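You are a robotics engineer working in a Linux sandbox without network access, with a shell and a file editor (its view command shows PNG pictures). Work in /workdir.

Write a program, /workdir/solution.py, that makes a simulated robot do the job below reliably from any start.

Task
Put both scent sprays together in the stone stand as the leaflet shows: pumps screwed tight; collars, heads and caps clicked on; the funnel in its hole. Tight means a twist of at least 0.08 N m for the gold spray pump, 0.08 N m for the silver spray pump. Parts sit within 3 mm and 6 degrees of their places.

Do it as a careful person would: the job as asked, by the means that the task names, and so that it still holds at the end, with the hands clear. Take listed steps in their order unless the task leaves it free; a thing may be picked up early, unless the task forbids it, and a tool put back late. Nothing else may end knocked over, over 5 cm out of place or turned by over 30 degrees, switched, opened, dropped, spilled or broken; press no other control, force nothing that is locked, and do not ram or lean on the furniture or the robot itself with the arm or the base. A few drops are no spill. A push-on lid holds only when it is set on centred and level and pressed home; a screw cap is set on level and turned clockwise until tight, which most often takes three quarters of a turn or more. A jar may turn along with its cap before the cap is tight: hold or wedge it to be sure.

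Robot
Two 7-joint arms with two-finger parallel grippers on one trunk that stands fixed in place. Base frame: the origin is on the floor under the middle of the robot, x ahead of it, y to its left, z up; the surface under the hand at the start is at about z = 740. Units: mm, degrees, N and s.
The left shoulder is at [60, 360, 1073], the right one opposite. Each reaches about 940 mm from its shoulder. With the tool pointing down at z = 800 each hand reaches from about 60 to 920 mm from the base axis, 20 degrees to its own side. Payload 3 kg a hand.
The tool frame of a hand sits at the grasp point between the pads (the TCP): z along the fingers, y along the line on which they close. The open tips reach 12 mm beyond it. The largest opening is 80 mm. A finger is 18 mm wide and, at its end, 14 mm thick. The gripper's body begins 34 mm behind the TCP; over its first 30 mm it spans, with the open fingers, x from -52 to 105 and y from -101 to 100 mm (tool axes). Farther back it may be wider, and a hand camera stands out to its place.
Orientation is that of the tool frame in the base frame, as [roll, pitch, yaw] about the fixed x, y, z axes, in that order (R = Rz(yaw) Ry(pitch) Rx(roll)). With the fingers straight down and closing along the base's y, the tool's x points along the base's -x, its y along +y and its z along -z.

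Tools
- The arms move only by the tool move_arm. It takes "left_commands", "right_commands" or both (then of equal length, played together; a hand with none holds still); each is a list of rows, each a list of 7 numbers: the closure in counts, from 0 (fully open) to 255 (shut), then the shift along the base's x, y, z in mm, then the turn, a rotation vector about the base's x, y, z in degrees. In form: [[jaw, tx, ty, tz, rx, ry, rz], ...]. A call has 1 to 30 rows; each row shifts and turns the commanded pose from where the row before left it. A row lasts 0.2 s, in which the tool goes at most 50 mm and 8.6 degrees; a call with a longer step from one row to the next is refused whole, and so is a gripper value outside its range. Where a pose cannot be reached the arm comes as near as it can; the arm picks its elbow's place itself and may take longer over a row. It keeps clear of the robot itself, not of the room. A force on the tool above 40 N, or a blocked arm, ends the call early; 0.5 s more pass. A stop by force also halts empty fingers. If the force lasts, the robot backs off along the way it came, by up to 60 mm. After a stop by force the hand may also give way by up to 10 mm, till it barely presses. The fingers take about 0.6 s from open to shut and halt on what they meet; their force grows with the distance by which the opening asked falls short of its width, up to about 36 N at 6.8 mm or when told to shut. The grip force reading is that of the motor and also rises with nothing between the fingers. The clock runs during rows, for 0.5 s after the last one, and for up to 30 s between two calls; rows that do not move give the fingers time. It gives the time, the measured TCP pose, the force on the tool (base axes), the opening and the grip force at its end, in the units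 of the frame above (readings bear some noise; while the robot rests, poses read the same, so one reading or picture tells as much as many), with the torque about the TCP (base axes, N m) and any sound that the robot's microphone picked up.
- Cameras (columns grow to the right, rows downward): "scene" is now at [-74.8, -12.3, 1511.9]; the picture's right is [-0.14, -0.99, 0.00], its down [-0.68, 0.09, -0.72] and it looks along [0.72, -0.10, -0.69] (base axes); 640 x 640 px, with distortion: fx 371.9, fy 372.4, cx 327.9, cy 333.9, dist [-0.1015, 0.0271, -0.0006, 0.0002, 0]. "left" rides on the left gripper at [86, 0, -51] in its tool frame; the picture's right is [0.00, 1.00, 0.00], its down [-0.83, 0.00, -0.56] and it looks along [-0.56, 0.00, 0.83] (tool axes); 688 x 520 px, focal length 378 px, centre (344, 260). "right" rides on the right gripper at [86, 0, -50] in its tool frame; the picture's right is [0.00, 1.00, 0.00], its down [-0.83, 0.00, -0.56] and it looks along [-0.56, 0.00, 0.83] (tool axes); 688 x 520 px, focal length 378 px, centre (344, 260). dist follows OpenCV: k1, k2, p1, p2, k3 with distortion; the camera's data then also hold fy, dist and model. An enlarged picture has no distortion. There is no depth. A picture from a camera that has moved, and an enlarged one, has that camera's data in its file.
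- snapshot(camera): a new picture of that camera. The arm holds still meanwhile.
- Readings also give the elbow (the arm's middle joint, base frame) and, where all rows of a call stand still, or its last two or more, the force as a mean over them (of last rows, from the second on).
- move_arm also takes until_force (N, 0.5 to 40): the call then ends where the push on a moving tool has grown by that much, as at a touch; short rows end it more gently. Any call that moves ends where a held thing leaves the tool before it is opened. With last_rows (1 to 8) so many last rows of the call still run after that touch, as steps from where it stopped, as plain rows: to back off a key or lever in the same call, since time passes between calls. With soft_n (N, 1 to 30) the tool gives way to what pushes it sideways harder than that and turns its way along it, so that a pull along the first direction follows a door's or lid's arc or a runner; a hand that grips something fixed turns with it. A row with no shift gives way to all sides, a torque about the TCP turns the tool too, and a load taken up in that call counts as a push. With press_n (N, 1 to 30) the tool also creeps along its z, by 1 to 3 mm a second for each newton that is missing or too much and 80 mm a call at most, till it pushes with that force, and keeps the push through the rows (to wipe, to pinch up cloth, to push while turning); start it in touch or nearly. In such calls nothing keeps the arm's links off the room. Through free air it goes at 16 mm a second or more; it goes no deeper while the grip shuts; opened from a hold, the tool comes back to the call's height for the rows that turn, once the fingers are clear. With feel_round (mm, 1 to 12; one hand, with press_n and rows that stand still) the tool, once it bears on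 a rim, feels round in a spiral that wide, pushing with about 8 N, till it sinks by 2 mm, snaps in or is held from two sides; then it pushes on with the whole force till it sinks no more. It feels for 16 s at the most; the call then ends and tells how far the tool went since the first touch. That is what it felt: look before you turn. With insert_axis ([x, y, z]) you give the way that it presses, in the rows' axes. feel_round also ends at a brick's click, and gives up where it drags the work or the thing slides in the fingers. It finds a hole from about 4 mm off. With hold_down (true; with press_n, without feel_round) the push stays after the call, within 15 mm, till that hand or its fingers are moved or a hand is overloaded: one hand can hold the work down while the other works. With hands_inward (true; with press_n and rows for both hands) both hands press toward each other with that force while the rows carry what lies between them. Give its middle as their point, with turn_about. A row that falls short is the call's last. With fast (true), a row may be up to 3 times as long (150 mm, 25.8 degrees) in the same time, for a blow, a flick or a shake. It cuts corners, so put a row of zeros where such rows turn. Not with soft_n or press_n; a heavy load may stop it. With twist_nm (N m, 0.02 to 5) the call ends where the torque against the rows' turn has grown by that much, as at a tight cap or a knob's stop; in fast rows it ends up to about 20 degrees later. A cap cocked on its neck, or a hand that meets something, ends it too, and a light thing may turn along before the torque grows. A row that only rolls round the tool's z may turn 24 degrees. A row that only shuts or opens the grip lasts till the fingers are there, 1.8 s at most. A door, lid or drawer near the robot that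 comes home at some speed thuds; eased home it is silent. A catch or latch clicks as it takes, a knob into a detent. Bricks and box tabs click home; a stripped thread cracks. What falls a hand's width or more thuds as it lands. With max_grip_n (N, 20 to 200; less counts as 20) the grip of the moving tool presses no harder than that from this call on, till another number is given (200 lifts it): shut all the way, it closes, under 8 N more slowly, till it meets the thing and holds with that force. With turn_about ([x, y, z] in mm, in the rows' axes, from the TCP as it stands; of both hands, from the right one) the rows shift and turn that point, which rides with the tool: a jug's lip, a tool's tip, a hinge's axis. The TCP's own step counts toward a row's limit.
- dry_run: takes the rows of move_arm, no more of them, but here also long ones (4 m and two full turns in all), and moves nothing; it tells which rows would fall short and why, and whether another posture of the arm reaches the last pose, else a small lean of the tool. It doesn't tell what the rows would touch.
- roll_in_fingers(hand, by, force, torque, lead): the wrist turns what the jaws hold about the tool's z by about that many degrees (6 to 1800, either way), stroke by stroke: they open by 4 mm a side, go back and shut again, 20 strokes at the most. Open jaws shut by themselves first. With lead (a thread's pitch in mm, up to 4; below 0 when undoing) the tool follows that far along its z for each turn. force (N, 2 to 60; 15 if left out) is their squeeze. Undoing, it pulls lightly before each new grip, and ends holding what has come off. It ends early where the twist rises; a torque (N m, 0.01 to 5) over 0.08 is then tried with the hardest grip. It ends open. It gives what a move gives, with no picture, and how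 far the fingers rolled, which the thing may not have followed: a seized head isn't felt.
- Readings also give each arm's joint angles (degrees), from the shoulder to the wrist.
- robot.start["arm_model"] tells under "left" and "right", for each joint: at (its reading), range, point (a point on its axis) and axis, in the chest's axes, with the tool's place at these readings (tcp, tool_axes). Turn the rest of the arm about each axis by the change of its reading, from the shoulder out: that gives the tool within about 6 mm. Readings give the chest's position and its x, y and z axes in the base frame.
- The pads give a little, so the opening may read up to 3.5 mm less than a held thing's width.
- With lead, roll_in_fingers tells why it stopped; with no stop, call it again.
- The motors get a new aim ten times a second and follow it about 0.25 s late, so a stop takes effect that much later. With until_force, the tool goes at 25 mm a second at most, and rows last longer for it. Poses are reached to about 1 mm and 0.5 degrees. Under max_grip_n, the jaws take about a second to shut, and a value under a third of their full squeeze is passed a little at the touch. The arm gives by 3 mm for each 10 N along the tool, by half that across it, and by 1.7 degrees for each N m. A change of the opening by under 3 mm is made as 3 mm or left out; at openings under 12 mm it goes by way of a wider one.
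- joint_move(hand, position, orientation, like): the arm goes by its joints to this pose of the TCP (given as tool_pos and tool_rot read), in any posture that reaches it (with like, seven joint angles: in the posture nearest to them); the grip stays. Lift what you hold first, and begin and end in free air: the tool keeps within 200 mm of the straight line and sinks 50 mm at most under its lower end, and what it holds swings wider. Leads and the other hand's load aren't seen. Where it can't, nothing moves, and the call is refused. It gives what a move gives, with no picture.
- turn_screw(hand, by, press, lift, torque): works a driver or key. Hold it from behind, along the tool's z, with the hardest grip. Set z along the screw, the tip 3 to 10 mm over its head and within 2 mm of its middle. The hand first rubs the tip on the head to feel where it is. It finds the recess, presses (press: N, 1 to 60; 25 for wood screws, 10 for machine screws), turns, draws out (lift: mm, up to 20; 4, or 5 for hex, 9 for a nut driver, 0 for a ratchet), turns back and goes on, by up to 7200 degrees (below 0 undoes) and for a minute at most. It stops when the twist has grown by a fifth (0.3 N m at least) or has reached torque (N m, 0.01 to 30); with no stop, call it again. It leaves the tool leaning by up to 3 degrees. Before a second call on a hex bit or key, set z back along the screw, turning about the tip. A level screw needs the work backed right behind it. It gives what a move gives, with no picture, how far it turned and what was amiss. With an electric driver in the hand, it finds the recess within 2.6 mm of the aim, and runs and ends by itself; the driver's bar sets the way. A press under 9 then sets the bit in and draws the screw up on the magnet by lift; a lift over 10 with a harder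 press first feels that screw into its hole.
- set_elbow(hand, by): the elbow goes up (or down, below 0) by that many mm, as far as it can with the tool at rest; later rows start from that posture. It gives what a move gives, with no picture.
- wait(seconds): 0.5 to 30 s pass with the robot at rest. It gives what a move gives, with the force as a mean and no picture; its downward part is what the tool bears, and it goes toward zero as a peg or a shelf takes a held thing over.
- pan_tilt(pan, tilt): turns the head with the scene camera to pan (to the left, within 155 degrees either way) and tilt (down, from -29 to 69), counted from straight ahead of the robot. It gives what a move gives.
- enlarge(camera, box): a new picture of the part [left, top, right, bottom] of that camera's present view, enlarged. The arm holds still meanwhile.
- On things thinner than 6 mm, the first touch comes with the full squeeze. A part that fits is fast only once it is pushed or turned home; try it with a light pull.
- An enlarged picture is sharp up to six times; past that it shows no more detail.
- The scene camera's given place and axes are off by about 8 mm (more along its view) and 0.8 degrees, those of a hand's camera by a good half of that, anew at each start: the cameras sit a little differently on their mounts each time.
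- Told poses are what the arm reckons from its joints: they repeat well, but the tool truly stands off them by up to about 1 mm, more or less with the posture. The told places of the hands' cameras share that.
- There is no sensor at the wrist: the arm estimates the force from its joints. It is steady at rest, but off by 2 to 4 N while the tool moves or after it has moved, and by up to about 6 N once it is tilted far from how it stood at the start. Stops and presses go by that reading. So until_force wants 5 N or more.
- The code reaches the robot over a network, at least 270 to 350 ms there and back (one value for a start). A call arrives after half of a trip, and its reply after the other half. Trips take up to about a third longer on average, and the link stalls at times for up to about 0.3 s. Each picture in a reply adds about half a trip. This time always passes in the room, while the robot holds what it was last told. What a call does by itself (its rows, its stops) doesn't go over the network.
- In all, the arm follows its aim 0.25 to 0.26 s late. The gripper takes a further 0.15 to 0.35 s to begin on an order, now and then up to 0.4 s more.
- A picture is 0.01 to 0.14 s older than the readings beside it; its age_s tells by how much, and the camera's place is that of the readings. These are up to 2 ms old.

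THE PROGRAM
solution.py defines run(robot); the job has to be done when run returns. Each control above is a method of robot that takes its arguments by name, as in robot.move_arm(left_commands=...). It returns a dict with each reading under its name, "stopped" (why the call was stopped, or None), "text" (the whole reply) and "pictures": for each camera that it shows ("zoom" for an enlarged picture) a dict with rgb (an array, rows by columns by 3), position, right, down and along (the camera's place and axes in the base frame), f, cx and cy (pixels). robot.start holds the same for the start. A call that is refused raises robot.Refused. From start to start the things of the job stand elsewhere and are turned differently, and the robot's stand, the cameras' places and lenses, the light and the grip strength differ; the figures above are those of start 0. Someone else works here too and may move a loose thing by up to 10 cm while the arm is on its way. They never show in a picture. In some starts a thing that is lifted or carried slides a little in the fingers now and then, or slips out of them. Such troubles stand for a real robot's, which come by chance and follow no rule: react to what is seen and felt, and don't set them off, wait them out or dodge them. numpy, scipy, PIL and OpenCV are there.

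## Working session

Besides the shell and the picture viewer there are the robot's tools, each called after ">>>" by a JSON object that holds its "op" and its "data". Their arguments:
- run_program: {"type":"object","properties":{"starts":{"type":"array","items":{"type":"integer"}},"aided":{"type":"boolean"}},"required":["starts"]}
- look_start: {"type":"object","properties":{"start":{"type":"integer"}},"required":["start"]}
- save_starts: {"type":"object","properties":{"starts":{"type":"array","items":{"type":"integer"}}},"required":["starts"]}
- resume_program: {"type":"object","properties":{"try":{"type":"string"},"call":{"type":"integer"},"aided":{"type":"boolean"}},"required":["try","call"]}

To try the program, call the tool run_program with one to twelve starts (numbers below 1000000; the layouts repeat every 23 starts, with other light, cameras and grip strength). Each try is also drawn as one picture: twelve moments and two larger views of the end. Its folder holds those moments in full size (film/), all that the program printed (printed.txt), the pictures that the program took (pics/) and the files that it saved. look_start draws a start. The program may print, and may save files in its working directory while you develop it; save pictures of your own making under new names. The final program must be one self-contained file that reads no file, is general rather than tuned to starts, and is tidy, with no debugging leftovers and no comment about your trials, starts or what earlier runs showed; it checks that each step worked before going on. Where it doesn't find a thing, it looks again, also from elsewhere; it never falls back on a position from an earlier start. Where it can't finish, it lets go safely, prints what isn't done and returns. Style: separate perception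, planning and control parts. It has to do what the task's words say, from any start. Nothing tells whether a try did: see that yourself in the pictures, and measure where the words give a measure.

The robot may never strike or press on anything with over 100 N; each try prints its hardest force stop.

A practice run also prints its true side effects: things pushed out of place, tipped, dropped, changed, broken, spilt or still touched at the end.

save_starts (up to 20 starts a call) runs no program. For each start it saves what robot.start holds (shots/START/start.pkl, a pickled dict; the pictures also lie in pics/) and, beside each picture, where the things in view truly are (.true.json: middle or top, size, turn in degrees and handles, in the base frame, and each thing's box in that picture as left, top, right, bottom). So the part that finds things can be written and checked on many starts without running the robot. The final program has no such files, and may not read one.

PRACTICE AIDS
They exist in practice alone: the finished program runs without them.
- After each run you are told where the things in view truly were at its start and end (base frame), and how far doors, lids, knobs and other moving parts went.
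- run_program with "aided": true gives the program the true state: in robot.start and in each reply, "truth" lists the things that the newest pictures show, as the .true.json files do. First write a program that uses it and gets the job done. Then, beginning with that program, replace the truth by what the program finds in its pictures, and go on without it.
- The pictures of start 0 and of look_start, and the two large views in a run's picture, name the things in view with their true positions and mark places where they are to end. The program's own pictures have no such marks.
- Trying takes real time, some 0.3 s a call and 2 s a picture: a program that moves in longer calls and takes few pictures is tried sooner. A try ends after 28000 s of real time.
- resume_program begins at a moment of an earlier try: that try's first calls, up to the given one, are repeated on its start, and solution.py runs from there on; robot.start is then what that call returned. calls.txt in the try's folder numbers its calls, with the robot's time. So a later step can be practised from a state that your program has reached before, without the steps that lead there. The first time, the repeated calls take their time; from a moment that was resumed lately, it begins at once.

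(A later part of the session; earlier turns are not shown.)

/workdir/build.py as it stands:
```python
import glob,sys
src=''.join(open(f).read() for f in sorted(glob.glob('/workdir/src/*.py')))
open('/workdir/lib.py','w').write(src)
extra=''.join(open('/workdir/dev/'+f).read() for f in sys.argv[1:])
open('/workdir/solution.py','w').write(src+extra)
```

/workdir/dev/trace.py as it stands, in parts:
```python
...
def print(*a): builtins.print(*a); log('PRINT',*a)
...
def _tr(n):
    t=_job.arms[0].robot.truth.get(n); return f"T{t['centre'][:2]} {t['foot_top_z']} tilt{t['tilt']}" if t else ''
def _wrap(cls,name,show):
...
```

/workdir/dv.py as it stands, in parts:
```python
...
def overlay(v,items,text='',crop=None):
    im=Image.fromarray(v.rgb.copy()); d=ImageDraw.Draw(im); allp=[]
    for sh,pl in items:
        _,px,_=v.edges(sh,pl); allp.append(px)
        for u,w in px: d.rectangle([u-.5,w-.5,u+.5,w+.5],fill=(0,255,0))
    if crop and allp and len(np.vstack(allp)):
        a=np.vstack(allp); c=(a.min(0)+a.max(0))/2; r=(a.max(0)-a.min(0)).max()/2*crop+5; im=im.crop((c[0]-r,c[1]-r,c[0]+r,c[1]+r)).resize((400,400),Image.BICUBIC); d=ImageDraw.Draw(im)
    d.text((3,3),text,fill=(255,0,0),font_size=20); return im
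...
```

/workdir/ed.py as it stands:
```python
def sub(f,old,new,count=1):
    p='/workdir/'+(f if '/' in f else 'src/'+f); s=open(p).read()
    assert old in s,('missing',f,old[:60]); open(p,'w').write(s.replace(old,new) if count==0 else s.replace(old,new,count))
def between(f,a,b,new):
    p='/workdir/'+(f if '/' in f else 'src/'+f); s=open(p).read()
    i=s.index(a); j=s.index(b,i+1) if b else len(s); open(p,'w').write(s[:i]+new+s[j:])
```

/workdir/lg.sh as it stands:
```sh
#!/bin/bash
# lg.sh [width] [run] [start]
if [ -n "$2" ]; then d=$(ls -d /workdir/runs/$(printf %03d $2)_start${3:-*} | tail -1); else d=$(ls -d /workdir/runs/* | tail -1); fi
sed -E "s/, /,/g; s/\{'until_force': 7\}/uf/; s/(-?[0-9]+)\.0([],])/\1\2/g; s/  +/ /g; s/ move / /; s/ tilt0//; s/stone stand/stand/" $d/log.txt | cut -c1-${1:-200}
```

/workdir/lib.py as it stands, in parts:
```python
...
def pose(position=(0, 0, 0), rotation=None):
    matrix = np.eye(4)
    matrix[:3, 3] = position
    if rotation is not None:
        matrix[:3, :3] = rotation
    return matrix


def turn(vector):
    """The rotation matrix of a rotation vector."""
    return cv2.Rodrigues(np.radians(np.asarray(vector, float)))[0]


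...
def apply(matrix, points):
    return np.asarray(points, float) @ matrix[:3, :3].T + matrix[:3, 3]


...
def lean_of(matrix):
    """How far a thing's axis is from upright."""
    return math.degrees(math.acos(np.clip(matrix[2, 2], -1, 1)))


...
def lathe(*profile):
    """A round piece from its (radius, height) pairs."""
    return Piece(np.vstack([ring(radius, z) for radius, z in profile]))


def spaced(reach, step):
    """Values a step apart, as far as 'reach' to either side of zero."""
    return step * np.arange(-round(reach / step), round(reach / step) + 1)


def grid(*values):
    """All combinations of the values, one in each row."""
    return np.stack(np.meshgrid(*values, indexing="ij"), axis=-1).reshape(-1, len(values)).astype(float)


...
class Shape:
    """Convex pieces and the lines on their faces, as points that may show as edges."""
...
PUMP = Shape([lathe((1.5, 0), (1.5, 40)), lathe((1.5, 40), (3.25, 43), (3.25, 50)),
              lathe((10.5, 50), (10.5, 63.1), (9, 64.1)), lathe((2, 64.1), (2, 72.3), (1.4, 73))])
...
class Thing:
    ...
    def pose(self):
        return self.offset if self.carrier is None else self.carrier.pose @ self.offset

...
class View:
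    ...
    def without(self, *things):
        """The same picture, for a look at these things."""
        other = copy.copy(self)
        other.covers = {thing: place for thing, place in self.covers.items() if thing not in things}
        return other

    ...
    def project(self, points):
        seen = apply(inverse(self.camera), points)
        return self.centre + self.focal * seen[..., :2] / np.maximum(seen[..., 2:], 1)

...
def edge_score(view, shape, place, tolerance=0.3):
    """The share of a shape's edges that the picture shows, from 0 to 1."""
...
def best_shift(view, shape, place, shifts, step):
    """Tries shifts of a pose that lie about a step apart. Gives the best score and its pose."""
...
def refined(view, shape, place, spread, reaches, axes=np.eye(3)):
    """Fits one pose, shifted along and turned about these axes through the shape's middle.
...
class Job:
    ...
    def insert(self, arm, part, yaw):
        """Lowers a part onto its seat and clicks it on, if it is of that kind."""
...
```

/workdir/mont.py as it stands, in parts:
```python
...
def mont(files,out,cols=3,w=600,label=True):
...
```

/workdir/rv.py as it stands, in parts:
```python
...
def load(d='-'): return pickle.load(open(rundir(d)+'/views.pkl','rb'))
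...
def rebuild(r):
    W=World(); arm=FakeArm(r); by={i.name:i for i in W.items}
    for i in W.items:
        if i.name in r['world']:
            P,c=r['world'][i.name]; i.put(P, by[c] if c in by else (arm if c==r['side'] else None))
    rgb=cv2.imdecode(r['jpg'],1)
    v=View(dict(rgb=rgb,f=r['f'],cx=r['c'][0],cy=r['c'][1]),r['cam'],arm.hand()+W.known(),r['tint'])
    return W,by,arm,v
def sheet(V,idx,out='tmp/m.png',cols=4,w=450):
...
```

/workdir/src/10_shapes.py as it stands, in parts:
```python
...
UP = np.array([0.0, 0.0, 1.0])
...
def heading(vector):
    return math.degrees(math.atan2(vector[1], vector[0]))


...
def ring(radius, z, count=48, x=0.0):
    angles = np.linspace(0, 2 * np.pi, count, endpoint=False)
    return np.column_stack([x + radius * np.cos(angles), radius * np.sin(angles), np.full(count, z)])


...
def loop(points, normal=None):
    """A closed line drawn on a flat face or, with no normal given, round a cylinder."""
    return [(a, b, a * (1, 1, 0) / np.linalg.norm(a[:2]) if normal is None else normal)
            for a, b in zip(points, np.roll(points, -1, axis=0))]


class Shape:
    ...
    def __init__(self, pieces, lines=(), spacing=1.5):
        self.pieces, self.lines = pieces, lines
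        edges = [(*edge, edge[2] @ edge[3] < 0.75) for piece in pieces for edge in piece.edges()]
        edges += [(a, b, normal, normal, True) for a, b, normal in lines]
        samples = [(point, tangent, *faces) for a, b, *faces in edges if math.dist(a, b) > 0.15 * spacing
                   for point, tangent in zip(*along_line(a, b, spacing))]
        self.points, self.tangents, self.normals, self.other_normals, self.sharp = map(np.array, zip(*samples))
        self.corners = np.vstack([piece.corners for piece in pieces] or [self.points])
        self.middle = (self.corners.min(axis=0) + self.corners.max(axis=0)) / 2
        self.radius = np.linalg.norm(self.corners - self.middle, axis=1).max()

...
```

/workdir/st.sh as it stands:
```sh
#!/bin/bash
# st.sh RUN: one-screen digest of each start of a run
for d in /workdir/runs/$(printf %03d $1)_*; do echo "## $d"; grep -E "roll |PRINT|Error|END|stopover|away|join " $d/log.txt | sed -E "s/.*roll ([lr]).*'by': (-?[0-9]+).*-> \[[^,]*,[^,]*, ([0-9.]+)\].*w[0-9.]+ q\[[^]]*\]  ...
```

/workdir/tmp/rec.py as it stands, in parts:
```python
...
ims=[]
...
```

```bash
cd /workdir && ./st.sh 25
```

```text
## /workdir/runs/025_start1
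Jr Rl 1103>1050 z825.1  [(-32.0,[761.0,834.0]),(34.0,[740.0,761.0])] 
Rl 150>43 z824.6 twist [(-29.0,[761.0,834.0]),(34.0,[740.0,761.0])] 
Rl 150>34 z824.3 twist [(-30.0,[761.0,834.0]),(34.0,[740.0,761.0])] 
Rl 150>12 z824.3 twist [(-29.0,[761.0,834.0]),(34.0,[740.0,761.0])] 
Rl 150>12 z824.8 twist [(-29.0,[761.0,834.0]),(34.0,[740.0,761.0])] 
plan silver pump: right away [732.6 -39.9 755.2 60. 0. ] end [360. 160. 755.2 105. 0. ] (1.8s)
Jl Rl 1167>916 z828.0 twist [(-29.0,[761.0,834.0]),(59.0,[761.0,834.0])] 
Rl 251>23 z828.1 twist [(-29.0,[761.0,834.0]),(59.0,[761.0,834.0])] 
Rl 228>23 z828.2 twist [(-29.0,[761.0,834.0]),(59.0,[761.0,834.0])] 
Rl 205>23 z828.2 twist [(-29.0,[761.0,834.0]),(59.0,[761.0,834.0])] 
Rl 182>26 z828.3 twist [(-29.0,[761.0,834.0]),(59.0,[761.0,834.0])] 
Rl 156>23 z828.1 twist [(-29.0,[761.0,834.0]),(60.0,[761.0,834.0])] 
Rl 133>23 z828.1 twist [(-29.0,[761.0,834.0]),(60.0,[761.0,834.0])] 
Rl 110>23 z828.0 twist [(-29.0,[761.0,834.0]),(60.0,[761.0,834.0])] 
Rl 150>8 z828.1 twist [(-29.0,[761.0,834.0]),(59.0,[761.0,834.0])] 
Rl 150>11 z828.1 twist [(-29.0,[761.0,834.0]),(61.0,[761.0,834.0])] 
PRINT gold collar: 34 is not a number from 1 to 30
plan gold collar: left stopover None end [460.2 -80.6 756.4 -90. 7.6] 
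PRINT gold collar: 34 is not a number from 1 to 30
plan gold collar: left stopover None end [460.2 -79.9 755.9 -90. 0. ] 
PRINT gold collar: 34 is not a number from 1 to 30
plan gold collar: left stopover None end [460.1 -79.7 756.1 -90. -0. ] 
PRINT gold collar: 34 is not a number from 1 to 30
plan gold collar: left stopover None end [460. -80.1 757.4 -90. 0.4] 
PRINT gold collar: 34 is not a number from 1 to 30
plan gold collar: left stopover None end [460.1 -80.3 756.8 -90. 0.1] 
PRINT gold collar: 34 is not a number from 1 to 30
plan gold collar: left stopover None end [460.1 -79.5 756.9 -90. 0.4] 
PRINT gold collar: 34 is not a number from 1 to 30
plan gold collar: left stopover None end [460. -79.9 756. -90. 0.1] 
PRINT gold collar: 34 is not a number from 1 to 30
plan gold collar: left stopover None end [460. -80.1 756.8 -90. -7.3] 
PRINT gold collar: 34 is not a number from 1 to 30
plan gold collar: left stopover None end [460. -79.3 756.5 -90. 0.2] 
PRINT gold collar: 34 is not a number from 1 to 30
plan gold collar: left stopover None end [460.1 -80. 757.9 -90. -15.1] 
PRINT gold collar: 34 is not a number from 1 to 30
plan gold collar: left stopover None end [460.1 -80.3 759. -90. -15.3] 
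PRINT gold collar: 34 is not a number from 1 to 30
plan gold collar: left stopover None end [460.1 -80.5 758.7 -90. -14.8] 
PRINT gold collar: 34 is not a number from 1 to 30
plan gold collar: left stopover None end [ 460.2 -79.8 758. -120. 14.9] 
PRINT gold collar: 34 is not a number from 1 to 30
plan gold collar: left stopover None end [ 460.2 -79.8 758.4 -120. 15.3] 
PRINT Not done: gold collar,silver collar,gold head,silver head,red cap,blue cap,funnel
END real 1183 cpu 61 calls 789 views 207
## /workdir/runs/025_start2
Jl Rr 1128>925 z825.6 twist [(135.0,[761.0,834.0]),(160.0,[740.0,761.0])] 
Rr 203>55 z825.3 twist [(134.0,[761.0,834.0]),(160.0,[740.0,761.0])] 
Rr 148>49 z825.0 twist [(135.0,[761.0,834.0]),(160.0,[740.0,761.0])] 
Rr 150>28 z824.6 twist [(135.0,[761.0,834.0]),(160.0,[740.0,761.0])] 
Rr 150>34 z824.4 twist [(136.0,[761.0,834.0]),(160.0,[740.0,761.0])] 
Rr 150>34 z824.2 twist [(134.0,[761.0,834.0]),(160.0,[740.0,761.0])] 
Rr 150>49 z824.4 twist [(135.0,[761.0,834.0]),(160.0,[740.0,761.0])] 
Rr 150>28 z824.6 twist [(135.0,[761.0,834.0]),(160.0,[740.0,761.0])] 
Rr 150>34 z824.6 twist [(135.0,[761.0,834.0]),(160.0,[740.0,761.0])] 
Rr 150>20 z824.5 twist [(132.0,[761.0,834.0]),(160.0,[740.0,761.0])] 
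Rr 150>29 z824.6 twist [(135.0,[761.0,834.0]),(160.0,[740.0,761.0])] 
Rr 150>34 z824.6 twist [(135.0,[761.0,834.0]),(160.0,[740.0,761.0])] 
Rr 183>30 z826.9 twist [(134.0,[761.0,834.0]),(160.0,[740.0,761.0])] 
Rr 153>23 z826.7 twist [(134.0,[761.0,834.0]),(160.0,[740.0,761.0])] 
Rr 130>34 z826.3 twist [(134.0,[761.0,834.0]),(160.0,[740.0,761.0])] 
Rr 150>56 z826.2 twist [(136.0,[761.0,834.0]),(160.0,[740.0,761.0])] 
Rr 150>56 z826.0 twist [(135.0,[761.0,834.0]),(160.0,[740.0,761.0])] 
Rr 150>20 z825.8 twist [(132.0,[761.0,834.0]),(160.0,[740.0,761.0])] 
Rr 150>29 z825.7 twist [(136.0,[761.0,834.0]),(160.0,[740.0,761.0])] 
Rr 150>55 z825.2 twist [(135.0,[761.0,834.0]),(160.0,[740.0,761.0])] 
Rr 150>56 z824.8 twist [(134.0,[761.0,834.0]),(160.0,[740.0,761.0])] 
Rr 150>28 z824.6 twist [(134.0,[761.0,834.0]),(160.0,[740.0,761.0])] 
Rr 150>12 z824.5 twist [(135.0,[761.0,834.0]),(160.0,[740.0,761.0])] 
Rr 150>56 z824.3 twist [(136.0,[761.0,834.0]),(160.0,[740.0,761.0])] 
Rr 224>30 z828.5 twist [(135.0,[761.0,834.0]),(160.0,[740.0,761.0])] 
Rr 194>34 z828.6 twist [(136.0,[761.0,834.0]),(160.0,[740.0,761.0])] 
Rr 160>12 z828.5 twist [(136.0,[761.0,834.0]),(160.0,[740.0,761.0])] 
Rr 148>12 z827.9 twist [(134.0,[761.0,834.0]),(160.0,[740.0,761.0])] 
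plan silver pump: left stopover [792.5 14.1 755.6 -20.2 15. ] end [ 561. 183.6 755.6 -105. 15. ] (3.6s)
Jl Jl Rl 1178>904 z830.6 twist [(134.0,[761.0,834.0]),(-104.0,[761.0,834.0])] 
Rl 274>12 z831.1 twist [(134.0,[761.0,834.0]),(-104.0,[761.0,834.0])] 
Rl 262>12 z831.1 twist [(134.0,[761.0,834.0]),(-103.0,[761.0,834.0])] 
Jl PRINT red cap: it isn't between the fingers
PRINT red cap: it isn't between the fingers
PRINT Both sprays are put together.
END real 1039 cpu 61 calls 558 views 167
## /workdir/runs/025_start3
Jl Rl 1081>872 z826.8 twist [(-119.0,[761.0,834.0]),(21.0,[740.0,761.0])] 
Rl 209>28 z826.6 twist [(-119.0,[761.0,834.0]),(21.0,[740.0,761.0])] 
Rl 181>12 z826.5 twist [(-118.0,[761.0,834.0]),(21.0,[740.0,761.0])] 
Rl 169>12 z826.6 twist [(-119.0,[761.0,834.0]),(21.0,[740.0,761.0])] 
Jl Jl Rl 1104>894 z825.3 twist [(-119.0,[761.0,834.0]),(-103.0,[761.0,834.0])] 
Rl 210>56 z825.5 twist [(-119.0,[761.0,834.0]),(-105.0,[761.0,834.0])] 
Rl 154>56 z825.9 twist [(-119.0,[761.0,834.0]),(-104.0,[761.0,834.0])] 
Rl 150>28 z826.1 twist [(-119.0,[761.0,834.0]),(-103.0,[761.0,834.0])] 
Rl 150>12 z825.9 twist [(-119.0,[761.0,834.0]),(-103.0,[761.0,834.0])] 
Rl 150>12 z826.1 twist [(-119.0,[761.0,834.0]),(-103.0,[761.0,834.0])] 
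Jl PRINT Both sprays are put together.
END real 702 cpu 51 calls 451 views 143
## /workdir/runs/025_start4
Jr Rr 1064>884 z828.2 twist [(135.0,[761.0,834.0]),(168.0,[740.0,761.0])] 
Rr 180>52 z828.2 twist [(132.0,[761.0,834.0]),(168.0,[740.0,761.0])] 
Rr 128>23 z828.2 twist [(135.0,[761.0,834.0]),(168.0,[740.0,761.0])] 
Rr 105>49 z828.3 twist [(134.0,[761.0,834.0]),(168.0,[740.0,761.0])] 
Rr 150>55 z828.2 twist [(134.0,[761.0,834.0]),(168.0,[740.0,761.0])] 
Rr 150>55 z828.2 twist [(134.0,[761.0,834.0]),(168.0,[740.0,761.0])] 
Rr 150>56 z828.2 twist [(135.0,[761.0,834.0]),(168.0,[740.0,761.0])] 
Rr 150>55 z828.2 twist [(135.0,[761.0,834.0]),(168.0,[740.0,761.0])] 
Rr 150>55 z828.2 twist [(134.0,[761.0,834.0]),(168.0,[740.0,761.0])] 
Rr 150>55 z828.2 twist [(134.0,[761.0,834.0]),(168.0,[740.0,761.0])] 
Rr 150>55 z828.2 twist [(135.0,[761.0,834.0]),(168.0,[740.0,761.0])] 
Rr 150>55 z828.2 twist [(135.0,[761.0,834.0]),(168.0,[740.0,761.0])] 
Rr 127>30 z826.1 twist [(134.0,[761.0,834.0]),(168.0,[740.0,761.0])] 
Rr 150>150 z826.4  [(131.0,[761.0,834.0]),(168.0,[740.0,761.0])] 
Rr 150>62 z826.3 twist [(134.0,[761.0,834.0]),(168.0,[740.0,761.0])] 
Rr 150>92 z826.6 twist [(132.0,[761.0,834.0]),(168.0,[740.0,761.0])] 
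Rr 150>59 z826.9 twist [(134.0,[761.0,834.0]),(168.0,[740.0,761.0])] 
Rr 150>92 z827.3 twist [(134.0,[761.0,834.0]),(168.0,[740.0,761.0])] 
Rr 150>55 z827.7 twist [(134.0,[761.0,834.0]),(168.0,[740.0,761.0])] 
plan silver pump: left stopover [732. 14. 755.7 -11.8 15.2] end [ 501.2 284.4 756. -105. 25. ] (4.0s)
Jr Jl PRINT silver pump: it doesn't go in
plan silver pump: left stopover None end [ 501. 261. 755.5 -105. 19.4] 
Rl 1143>972 z826.6 twist [(134.0,[761.0,834.0]),(-135.0,[761.0,834.0])] 
Rl 171>55 z826.1 twist [(134.0,[761.0,834.0]),(-135.0,[761.0,834.0])] 
Rl 116>49 z826.0 twist [(134.0,[761.0,834.0]),(-134.0,[761.0,834.0])] 
Rl 150>56 z826.1 twist [(134.0,[761.0,834.0]),(-136.0,[761.0,834.0])] 
Rl 150>69 z826.0 twist [(134.0,[761.0,834.0]),(-135.0,[761.0,834.0])] 
Rl 150>91 z826.5 twist [(134.0,[761.0,834.0]),(-135.0,[761.0,834.0])] 
Rl 150>28 z826.1 twist [(134.0,[761.0,834.0]),(-136.0,[761.0,834.0])] 
Rl 150>55 z826.4 twist [(133.0,[761.0,834.0]),(-135.0,[761.0,834.0])] 
Rl 150>28 z826.5 twist [(133.0,[761.0,834.0]),(-134.0,[761.0,834.0])] 
Rl 150>150 z827.3  [(133.0,[761.0,834.0]),(-138.0,[761.0,834.0])] 
Jl PRINT blue cap: it isn't between the fingers
PRINT Both sprays are put together.
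END real 1203 cpu 62 calls 615 views 181
```

```bash
cd /workdir && ./lg.sh 330 25 1 | sed -E 's/ q\[[^]]*\]//; s/\{.stops so.*//' | awk '/approach gold collar/{c++} c==1' | sed -n '14,60p' | cut -c1-250; grep -n "passed its limit" runs/025_start1/log.txt | cut -c1-200
```

```text
 [697] l 8x j255 [0,0,108.7,0,0,0] -> [736.6,332,866] F[-0.4,-0.8,-1.4] w25.9 
 [699] l 6x j255 [-82.8,-214,-0,-0.1,0.1,-14.6] -> [654.3,117.9,865.3] F[-0.1,-0.6,0.1] w25.9 
 track stand v80 s0.65 moved 2.88 [650.7,64.3,739.5] lean 0.0 hd -94.9 T[650,65] [740,766] 
 held gold collar v81 s0.82 True o[ 2.7 -0.15 16.27] slant 7.5 spin 0.0 T[654,119] [848,863] 
== line_up left gold collar -60.0 28 1.0
 [702] l 3x j255 [1.3,-2.1,-11.4,-0,-0,0.1] uf -> [655,115.9,854.8] F[0.9,-0.8,0.3] w25.9 
 held gold collar v82 s0.82 True o[ 2.78 -0.19 16.21] slant 7.6 spin 0.0 T[655,117] [838,853] 
 seat v82 s0.81 [0.66 0.66 0.81 0.81] True goal [655.21 116.25 810.34] miss [-0.68 0.09 28.02] lean 0.2 
== line_up left gold collar -60.0 18 0.5
 [704] l 3x j255 [0.7,-0.1,-10,-0,-0,-0.3] uf -> [655.6,116.4,844.2] F[1.1,0.4,-0.8] w25.9 
 held gold collar v83 s0.79 True o[ 2.82 -0.2 16.19] slant 7.6 spin 0.0 T[656,117] [827,842] 
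 seat v83 s0.77 [0.52 0.63 0.77 0.77] True goal [654.92 116.08 810.23] miss [ 0.15 0.8 17.55] lean 0.4 
 [706] l 1x j255 [-0.1,-0.4,0.2,-0,-0.1,0.1] uf -> [655.9,115.4,844.3] F[0.7,0.1,-0.9] w25.9 
 held gold collar v84 s0.79 True o[ 2.81 -0.19 16.2 ] slant 7.6 spin 0.0 T[656,116] [827,842] 
 seat v84 s0.77 [0.63 0.63 0.77 0.77] True goal [655.12 116.04 810.2 ] miss [ 0.25 -0.17 17.67] lean 0.4 
 [709] l 13x j255 [0,0,-19.2,0,0,0] uf -> [655.7,114.9,841.3] F[2,-0.5,0.3] w25.9 STOP UF 
 [711] l 5x j255 [0,0,0,0,0,0] {'press_n': 8} -> [655.9,115.1,841.1] F[0.3,0.6,7.6] w25.9 
 [714] l 8x j255 [0,0,0,0,0,0] {'press_n': 10,'feel_round': 2.5} -> [656,116.7,835.1] F[-0.2,-1.3,1.3] w25.9 STOP it sank and bears again,or is held from two sides {'the left tool went since the first touch': [-0.1,1.6,-5.9]}
== click left gold collar
 [716] l 8x j255 [0,0,0,0,0,0] {'press_n': 18} -> [656.4,116.2,834.7] F[-3.6,-0.9,17] w25.9 
 [719] l 8x j255 [0,0,0,0,0,0] {'press_n': 28} -> [656.7,115.6,834.4] F[-6.8,0.8,27.4] w25.9 
PRINT gold collar: 34 is not a number from 1 to 30
 [720] l 1x j255 [0,0,0,0,0,0] -> [656.7,115.6,834.4] F[-6.6,0.7,27.4] w25.9 
== set_down left gold collar
plan gold collar: left stopover slant 7.6 o[ 2.81 -0.19 16.2 ] c0.0 start None end [460.2 -80.6 756.4 -90. 7.6] 
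 [722] l 3x j255 [0,0,32.5,0,0,0] -> [656,116.8,853.9] F[1.9,0.4,-0.8] w25.9 
 [725] l 7x j255 [-195.8,-197.4,13,0.7,0.1,-29.8] -> [460.5,-81.1,866.6] F[0.6,0.5,0.6] w25.9 
 [732] l 30x j255 [0,0,-88,0,0,0] uf -> [460.4,-81.1,780] F[0.5,0.5,-0.3] w25.9 
 [734] l 8x j255 [0,0,-23.5,0,0,0] uf -> [460.8,-80.9,757.6] F[0.1,-0.1,0.7] w25.9 STOP UF 
 [736] l 1x j141 [0,0,0,0,0,0] -> [460.8,-81,757.6] F[0.3,-0.1,0.4] w36.0 
 [737] l 3x j141 [0,0,18.7,0,0,0] -> [460.1,-80.5,776.5] F[-0.1,-1,-1] w36.0 
 [739] l 2x j141 [0,0,28.7,0,0,0] -> [460.3,-80.5,804.6] F[1.5,0.7,-2.7] w36.0 
 [744] l 17x j0 [-80.3,600.5,245.4,4.4,4.9,99.8] -> [379.9,519.2,1049.5] F[0.5,1.7,-0.2] w79.9 
543:  [1021] move l 8x j255 [0, 0, 0, 0, 0, 0] {'press_n': 28} -> [655.2, 116.5, 777.8] F[1.5, 1.9, 1.8] w25.9 q[-18, 54, 44, 101, -50, 47, -98] STOP  the force on the tool passed its limit at 64 N (t
```

```bash
cd /workdir && for s in 1 2 3 4; do echo "## $s"; ./lg.sh 330 25 $s | sed -E 's/ q\[[^]]*\]//; s/,?.stops so.*//; s/ [0-9]+x j255 \[0,0,0,0,0,0\]//; s/.press_n.: //; s/STOP it sank.*touch.:/sank/; s/.feel_round.: 2.5/fr/; s/ w[0-9.]+//; s/ -> //; s/.heard.: //' | grep -E "\{(8|10,fr|18|28)\}|^== click|^== approach .*(collar|head|cap)|STOP UF" | awk '/approach/{printf "\n%s %s: ",$3,$4; next} /click/{next} /STOP UF/{match($0,/uf\[[^]]*\]/); split(substr($0,RSTART+3,RLENGTH-4),a,","); printf "uf %s ",a[3]; next} {match($0,/\{[^}]*\}/); p=substr($0,RSTART,RLENGTH); match($0,/\}\[[^]]*\]/); split(substr($0,RSTART+2,RLENGTH-3),a,","); match($0,/F\[[^]]*\]/); printf "%s %s %s%s | ",p,a[3],(p=="{8}"?"":substr($0,RSTART,RLENGTH)),($0~/snap/?" SNAP":"")}' | cut -c1-260 | head -$([ $s = 1 ] && echo 9 || echo 12); done
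```

```text
## 1
uf 755.6 uf 833.9 {8} 833.8  | {10,fr} 828.4 F[0.3,6.3,0.5] | uf 827.4 
gold collar: uf 841.3 {8} 841.1  | {10,fr} 835.1 F[-0.2,-1.3,1.3] | {18} 834.7 F[-3.6,-0.9,17] | {28} 834.4 F[-6.8,0.8,27.4] | uf 757.6 
gold collar: {18} 790.2 F[1.7,1,1.1] | {28} 780.3 F[-7.4,7.6,27.8] | uf 758.2 
gold collar: {18} 791.1 F[-0.6,0.5,1] | {28} 777.8 F[-9.2,4.7,27.4] | 
gold collar: {18} 793.3 F[0.9,0.4,1.3] | {28} 777.7 F[-5.2,5.1,27.1] | uf 758.1 
gold collar: {18} 797.9 F[-2.4,2.6,12.1] | {28} 795.3 F[-4.9,3,27.6] | 
gold collar: {18} 791.4 F[0.7,1,0.8] | {28} 777.8 F[1.5,1.9,1.8] | uf 758.7 
gold collar: {18} 788 F[0.1,-0.3,1.6] | {28} 777.7 F[-6.8,5.1,27.9] | 
gold collar: {18} 791.6 F[0.8,2.7,0.8] | {28} 778.5 F[-11.9,8.4,27.4] | 
## 2
uf 800.1 uf 800.7 uf 832.4 {8} 832.4  | {10,fr} 826.7 F[-1.9,-1.4,4.7] | uf 756.6 uf 828.6 
gold collar: uf 841.6 {8} 841.1  | {10,fr} 827.2 F[-0.2,0.1,1.5] SNAP | 
silver collar: uf 842.5 {8} 834.4  | {18} 829.7 F[-0.8,4.1,17.8] | {28} 826.7 F[-4.1,8.5,27.8] SNAP | 
gold head: uf 846.3 {18} 843.6 F[-2.1,4.2,17.8] | {28} 840.7 F[-4.4,7.2,31.2] SNAP | 
silver head: uf 845.9 {18} 843.2 F[-2.1,4.5,18.3] | {28} 840.4 F[-5.1,5.5,28.4] SNAP | 
red cap: 
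red cap: 
red cap: uf 845.1 {18} 844.1 F[-1.8,-2.7,17.4] SNAP | 
blue cap: uf 844.9 {18} 843.6 F[-5.1,-2.4,17.1] SNAP | 
## 3
uf 800.5 uf 827.9 uf 827.5 
gold collar: uf 842.1 {8} 842  | {10,fr} 835.5 F[1,-0.2,-0.2] | uf 835.4 {8} 835.4  | {10,fr} 828.7 F[-2.4,-0.8,0.3] | {18} 827.2 F[-5.4,2.8,16.8] SNAP | 
silver collar: uf 829.6 {18} 828.4 F[-5.6,2.4,17.3] SNAP | 
gold head: uf 844.3 {18} 839.6 F[-4.3,1.7,17.8] SNAP | 
silver head: uf 848.1 {18} 843.6 F[-4.1,1.3,17.9] SNAP | 
red cap: uf 844.8 {18} 844.4 F[-3,-6.5,17.5] | {28} 843.8 F[-4.2,-8,27.5] SNAP | 
blue cap: uf 844.5 {18} 844.5 F[-4.1,-4.4,16.8] | {28} 843.4 F[-6.6,-7.3,27.3] SNAP | uf 796.5 {8} 796.5  | {10,fr} 780.8 F[-0.1,-1.9,3.7] | 
## 4
uf 829.7 uf 756.5 uf 755.3 uf 874.8 uf 874.7 uf 874.5 uf 874.5 uf 874.6 uf 874.2 {8} 874.1  | {10,fr} 873.2 F[-0.2,-3.4,9.7] | uf 872.9 uf 872.9 uf 873.1 uf 873 uf 872.9 uf 872.9 {8} 872.9  | {10,fr} 871.8 F[1.2,-2.4,8.2] | uf 870.9 uf 870.1 uf 869.7 uf 868.7 
gold collar: uf 829.5 {18} 828.4 F[-1.1,1.5,16.7] | {28} 826.4 F[-6.5,5.5,29.8] SNAP | 
silver collar: uf 829.5 {18} 828.2 F[-4.5,2.5,17.7] SNAP | 
gold head: uf 844.8 {18} 840.6 F[-3.2,1.9,17.6] SNAP | 
silver head: uf 845.8 {18} 842 F[-3.6,1.7,16.7] SNAP | 
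red cap: uf 845.8 {18} 844.3 F[-5.1,-0.9,17.5] SNAP | 
blue cap: 
blue cap: uf 844.4 {18} 842.9 F[-4.6,-0.2,17.1] SNAP | 
```

```bash
cd /workdir && for s in 2 4; do ./lg.sh 200 25 $s | grep -B6 "between the fingers" | grep -E "track|PRINT" | cut -c1-150; done; ./lg.sh 200 25 4 | sed -E 's/ q\[[^]]*\]//' | grep -B14 -A7 -m1 "874.8" | cut -c1-170
```

```text
 track red cap v123 s0.73 moved 0.16 [800.9,-90,740.1] lean 0.0 hd -2.7 T[801,-89] [740,777] 
 track red cap v124 s0.00 moved None [800.9,-90,740.1] lean 0.0 hd -2.7 T[801,-89] [740,777] 
PRINT red cap: it isn't between the fingers
 track red cap v129 s0.75 moved 0.04 [800.7,-89.7,739.9] lean 0.0 hd 4.4 T[801,-89] [740,777] 
 track red cap v130 s0.00 moved None [800.7,-89.7,739.9] lean 0.0 hd 4.4 T[801,-89] [740,777] 
PRINT red cap: it isn't between the fingers
 track blue cap v156 s0.68 moved 0.13 [816.4,-203.1,740.2] lean 0.0 hd -1.6 T[816,-204] [740,777] 
 track blue cap v157 s0.00 moved None [816.4,-203.1,740.2] lean 0.0 hd -1.6 T[816,-204] [740,777] 
PRINT blue cap: it isn't between the fingers
 track silver pump v64 s0.53 moved 0.35 [515.2,329.5,742.2] lean 80.8 hd -105.1 T[506,297] [737,763] tilt90 
 [662] l 1x j255 [0,0,0,0,0,0] -> [499.9,270.6,755.2] F[0.7,0.7,2.5] w19.7 
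 taken o[35.43 -0.12 51.12] 
== deliver left silver pump
plan silver pump: left seat slant 37.6 o[35.43 -0.12 51.12] c0.0 start None end [ 456.6 59.3 826.9 -120. 37.6] 
 [665] l 10x j255 [0,0,144.8,0,0,0] -> [499.6,270.9,899.3] F[0,-0.1,0.1] w19.7 
 [669] l 12x j255 [-43,-211.6,2.6,-74.3,31,-14.8] -> [456.3,59.3,902.1] F[-1.8,-0.4,0.9] w19.7 
 track stand v65 s0.64 moved 0.38 [454.5,38.4,740.1] lean 0.0 hd 88.3 T[455,38] [740,766] 
 held silver pump v66 s0.58 True o[35.77 -0.01 51.55] slant 38.3 spin 0.0 T[456,59] [836,912] tilt9 
== line_up left silver pump -120.0 65 1.0
 [672] l 4x j255 [0.7,0.5,-13.4,-0.3,0.3,-0] uf -> [457.5,59.6,889.4] F[-0.5,-0.7,2.6] w19.7 
 held silver pump v67 s0.62 True o[35.51 -0.01 51.71] slant 38.8 spin 0.0 T[457,59] [823,899] tilt9 
 seat v67 s0.65 [0.65 0.65 0.65 0.65] True goal [454.48 55.92 760.87] miss [ 0.87 0.47 65.91] lean 0.9 
== line_up left silver pump -120.0 24 0.5
 [675] l 11x j255 [-0.6,0.5,-42,-0.9,0.2,-0.1] uf -> [456.9,60.1,874.8] F[-2.3,-0.3,1.4] w19.7 STOP UF 
 [676] l 1x j255 [0,0,4,0,0,0] -> [456.7,60,878.3] F[-1.3,-0.8,1.7] w19.7 
 held silver pump v68 s0.64 True o[35.45 0.05 51.68] slant 39.7 spin 0.0 T[456,59] [812,888] tilt9 
 seat v68 s0.63 [0.65 0.64 0.63 0.63] True goal [453.9 55.27 761.03] miss [ 0.69 0.96 54.76] lean 1.3 
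 [678] l 8x j255 [0,0.2,-30.9,-1.1,0.6,-0.1] uf -> [457.3,60.4,874.7] F[-1.1,-1.5,2.5] w19.7 STOP UF 
 [679] l 1x j255 [0,0,4,0,0,0] -> [456.5,59.4,878.8] F[-3.1,-0.9,0.8] w19.7 
 held silver pump v69 s0.63 True o[33.79 0.07 52.23] slant 40.5 spin 0.0 T[456,58] [813,889] tilt8 
 seat v69 s0.62 [0.64 0.64 0.62 0.62] True goal [453.91 54.63 760.89] miss [-0.23 -0.98 56.03] lean 1.7 
```

```bash
cd /workdir && export OMP_NUM_THREADS=1 && ./lg.sh 200 25 4 | sed -E 's/ q\[[^]]*\]//' | grep -B24 -m1 "track silver pump v64" | grep -E "plan|recog|track|STOP|taken|set_down" | cut -c1-170; python3 - <<'E'
from rv import *
V=load('25:4'); V2=load('25:2')
sheet([V[62],V[64],V[66],V[68],V2[123],V2[124]],range(6),cols=3,w=560)
E
```

```text
 track silver pump v59 s0.62 moved 0.94 [677,25,751.4] lean 89.7 hd -11.8 T[712,18] [740,761] tilt90 
 track silver pump v60 s0.62 moved 0.65 [676.3,25.1,751.7] lean 90.0 hd -11.7 T[712,18] [740,761] tilt90 
 taken o[52.68 -0.08 -9.26] 
== set_down left silver pump 
 [631] l 11x j255 [0,0,-31.4,0,0,0] uf -> [500.1,284.2,756.5] F[-1.1,-2.1,0.7] w20.4 STOP UF 
plan silver pump: left seat slant 37.5 o[36.75 0. 50.1 ] c0.2 start [ 497.7 275.2 754.6 -104.7 -42.6] end [ 455.6 57.8 826.9 -120. 37.5] 
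 recog v62 ['silver pump'] a464 -> 0.56 silver pump [515,329.5,741.8] lean 80.3 hd -104.6 T[506,297] [737,763] tilt90 
 track silver pump v63 s0.50 moved 0.37 [515.4,329.1,742] lean 80.5 hd -105.2 T[506,297] [737,763] tilt90 
 [660] l 8x j140 [-0.4,-0.3,-30.9,-0.1,-0.4,-0.1] uf -> [498.9,270.2,755.3] F[1.4,0.6,2.3] w36.1 STOP UF 
 track silver pump v64 s0.53 moved 0.35 [515.2,329.5,742.2] lean 80.8 hd -105.1 T[506,297] [737,763] tilt90 
```

View /workdir/tmp/m.png

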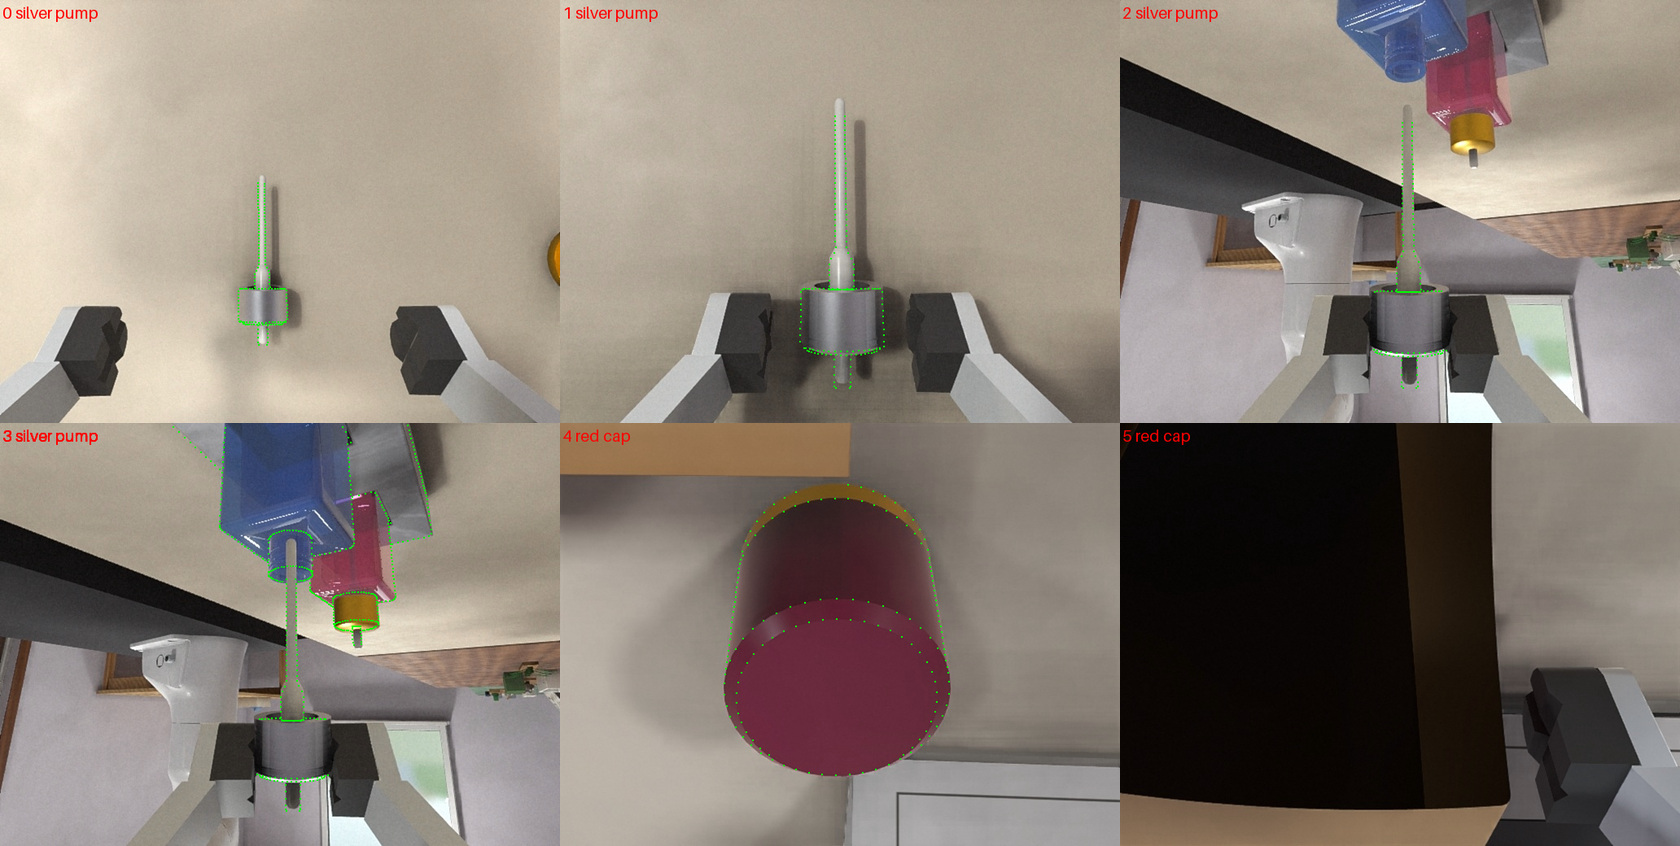

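```bash
cd /workdir && export OMP_NUM_THREADS=1 && cat > tmp/d2.py <<'E'
import sys,time; sys.path.insert(0,'/workdir')
from rv import *
def mk(tip): 
    return Shape([lathe(*tip, (1.5, 40)), lathe((1.5, 40), (3.25, 43), (3.25, 50)),lathe((10.5, 50), (10.5, 63.1), (9, 64.1)), lathe((2, 64.1), (2, 72.3), (1.4, 73))],spacing=1.5)
V=load('25:4'); ims=[]
held=[k for k,r in enumerate(V) if any('pump' in n and c==r['side'] for n,(P,c) in r['world'].items()) and any('pump' in n for n,_ in r['fits'])]
print(held)
for k in (66,68,held[1],held[-2]):
    W,by,arm,v=rebuild(V[k]); p=[i for i in W.parts if i.carrier is arm][0]; v=v.without(p); ax=arm.pose[:3,:3]
    t=V[k]['truth'][p.name]; out=[]; best=(0,)
    for a in range(-15,16,3):
        P=arm.pose@pose(rotation=turn([0,a,0]))@p.offset
        P=best_shift(v,PUMP,P,grid(spaced(8,.9),[0],spaced(8,.9))@ax.T,.9)[1]
        P=refined(v,PUMP,P,(1,.2,1,.3,.05,.3),(1.8,.9,.5,.3,.3),ax); s=edge_score(v,PUMP,P); out.append(f"{lean_of(P):.0f}:{s:.2f}")
        if s>best[0]: best=(s,P)
    print(k,p.name,t['tilt'],' '.join(out))
    P=best[1]; px=v.project(apply(P,[(0,0,0),(0,0,48)]))
    im=overlay(v,[(PUMP,P)])
    for (u,w),r in zip(px,(22,75)): ims.append(im.crop((u-r,w-r,u+r,w+r)).resize((400,400),Image.BICUBIC))
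mont(ims,'tmp/m.png',4,400)
E
python3 tmp/d2.py
```

```text
[45, 46, 47, 48, 49, 50, 66, 67, 68, 69, 70, 71, 72, 73, 74, 75, 76, 77, 78, 79, 80, 81, 82, 83, 84, 85, 86, 87, 94, 96, 97, 98]
66 silver pump 9 15:0.47 12:0.50 9:0.55 6:0.57 3:0.57 0:0.57 3:0.63 6:0.62 9:0.60 12:0.58 15:0.52
68 silver pump 9 15:0.50 12:0.50 9:0.54 6:0.56 3:0.60 0:0.60 3:0.62 6:0.62 9:0.62 12:0.59 15:0.53
46 gold pump 0 15:0.64 12:0.65 9:0.64 6:0.67 3:0.71 0:0.70 3:0.67 6:0.61 9:0.62 12:0.59 15:0.60
97 silver pump 0 15:0.50 12:0.54 9:0.55 6:0.58 3:0.61 0:0.60 3:0.58 6:0.56 9:0.52 12:0.48 15:0.47
```

View /workdir/tmp/m.png

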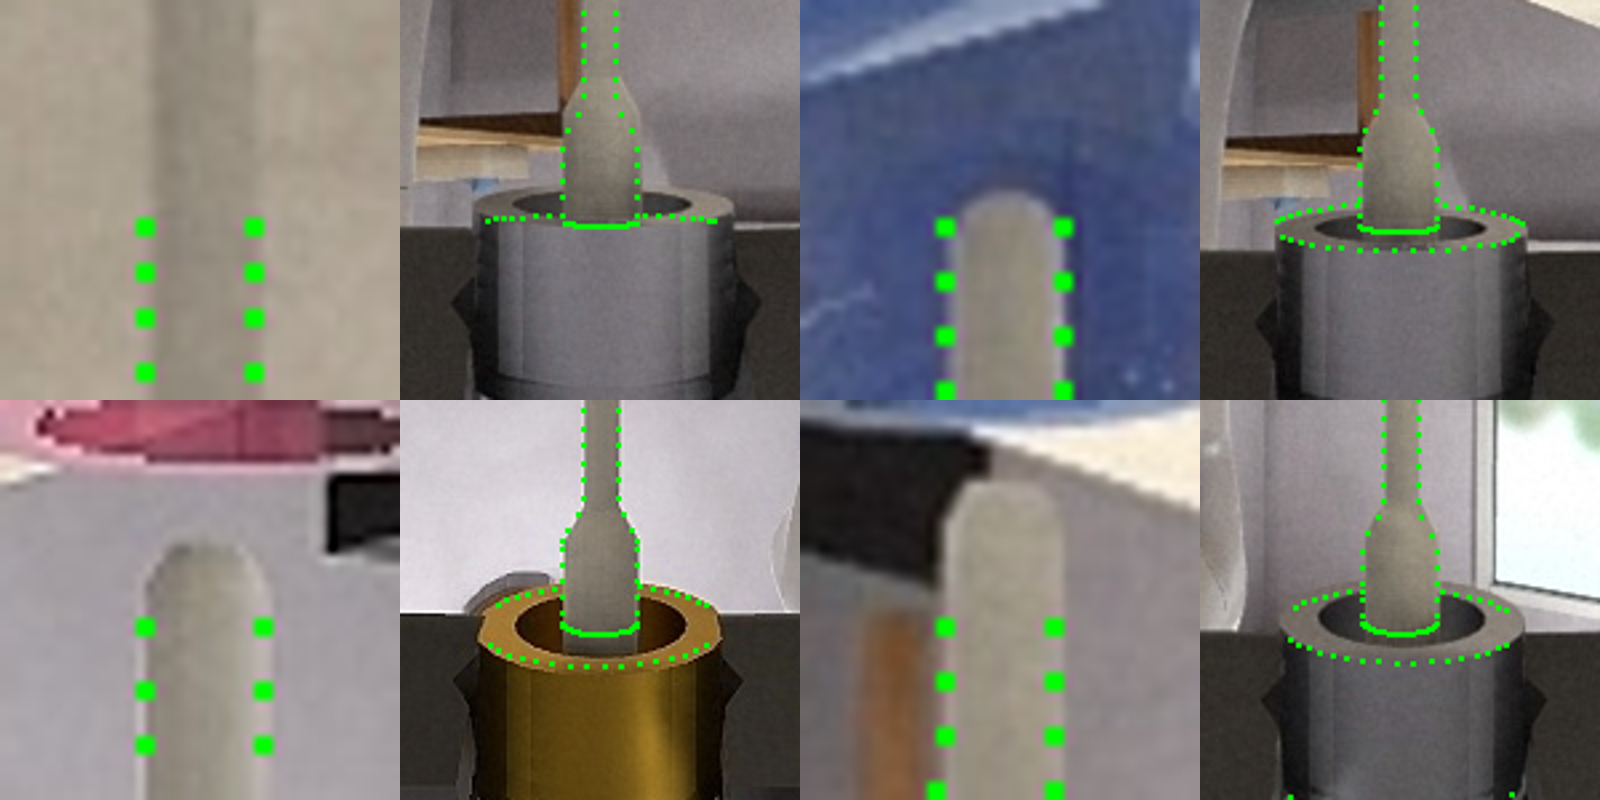

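```bash
cd /workdir && export OMP_NUM_THREADS=1 && python3 - <<'E'
from ed import *
sub('10_shapes.py',"math.dist(a, b) > 0.15 * spacing","math.dist(a, b) > 0.07 * spacing")
E
python3 build.py trace.py; cat > tmp/d2.py <<'E'
import sys,time; sys.path.insert(0,'/workdir')
from rv import *
def mk(tip=0,r=1.4,inner=7.3,cone=(40,43),rb=3.25,top=73):
    return Shape([lathe((.9,tip),(r,tip+1), (r, cone[0])), lathe((r, cone[0]), (rb, cone[1]), (rb, 56)),lathe((10.5, 50), (10.5, 63.1), (9, 64.1)), lathe((2, 64.1), (2, top-.7), (1.4, top))],loop(ring(inner,50),-UP))
S=[]
for run in ('25:1','25:2','25:3','25:4'):
    V=load(run)
    for k,r in enumerate(V):
        f=[(n,P) for n,P in r['fits'] if 'pump' in n and r['world'].get(n,(0,0))[1]==r['side']]
        if f and r['truth'][f[0][0]]['tilt']<=1 and r['truth'][f[0][0]]['foot_top_z'][0]>822:
            W,by,arm,v=rebuild(r); S.append((v.without(by[f[0][0]]),f[0][1],arm.pose[:3,:3]))
print(len(S))
def ev(sh): 
    out=[]
    for v,P,ax in S:
        P=pose(P[:3,3]+P[:3,2]*57-57*UP,turn([0,0,heading(P[:3,0])]))
        Q=refined(v,sh,P,(1,.2,1,.3,.3,.3),(.9,.5,.3,.3),ax); out.append(edge_score(v,sh,Q,.15))
    return round(np.mean(out),3)
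print('old',ev(PUMP))
for name,vals in dict(tip=(-1.5,-1,-.5,0,.5),r=(1.2,1.3,1.4,1.5),inner=(7,7.3,7.6),rb=(3,3.25),cone=((40,43),(39.5,43),(40,44))).items():
    print(name,[(x,ev(mk(**{name:x}))) for x in vals],flush=True)
E
python3 tmp/d2.py
```

```text
17
old 0.505
tip [(-1.5, np.float64(0.585)), (-1, np.float64(0.594)), (-0.5, np.float64(0.59)), (0, np.float64(0.563)), (0.5, np.float64(0.55))]
r [(1.2, np.float64(0.562)), (1.3, np.float64(0.564)), (1.4, np.float64(0.563)), (1.5, np.float64(0.561))]
inner [(7, np.float64(0.566)), (7.3, np.float64(0.563)), (7.6, np.float64(0.558))]
rb [(3, np.float64(0.561)), (3.25, np.float64(0.563))]
cone [((40, 43), np.float64(0.563)), ((39.5, 43), np.float64(0.559)), ((40, 44), np.float64(0.562))]
```

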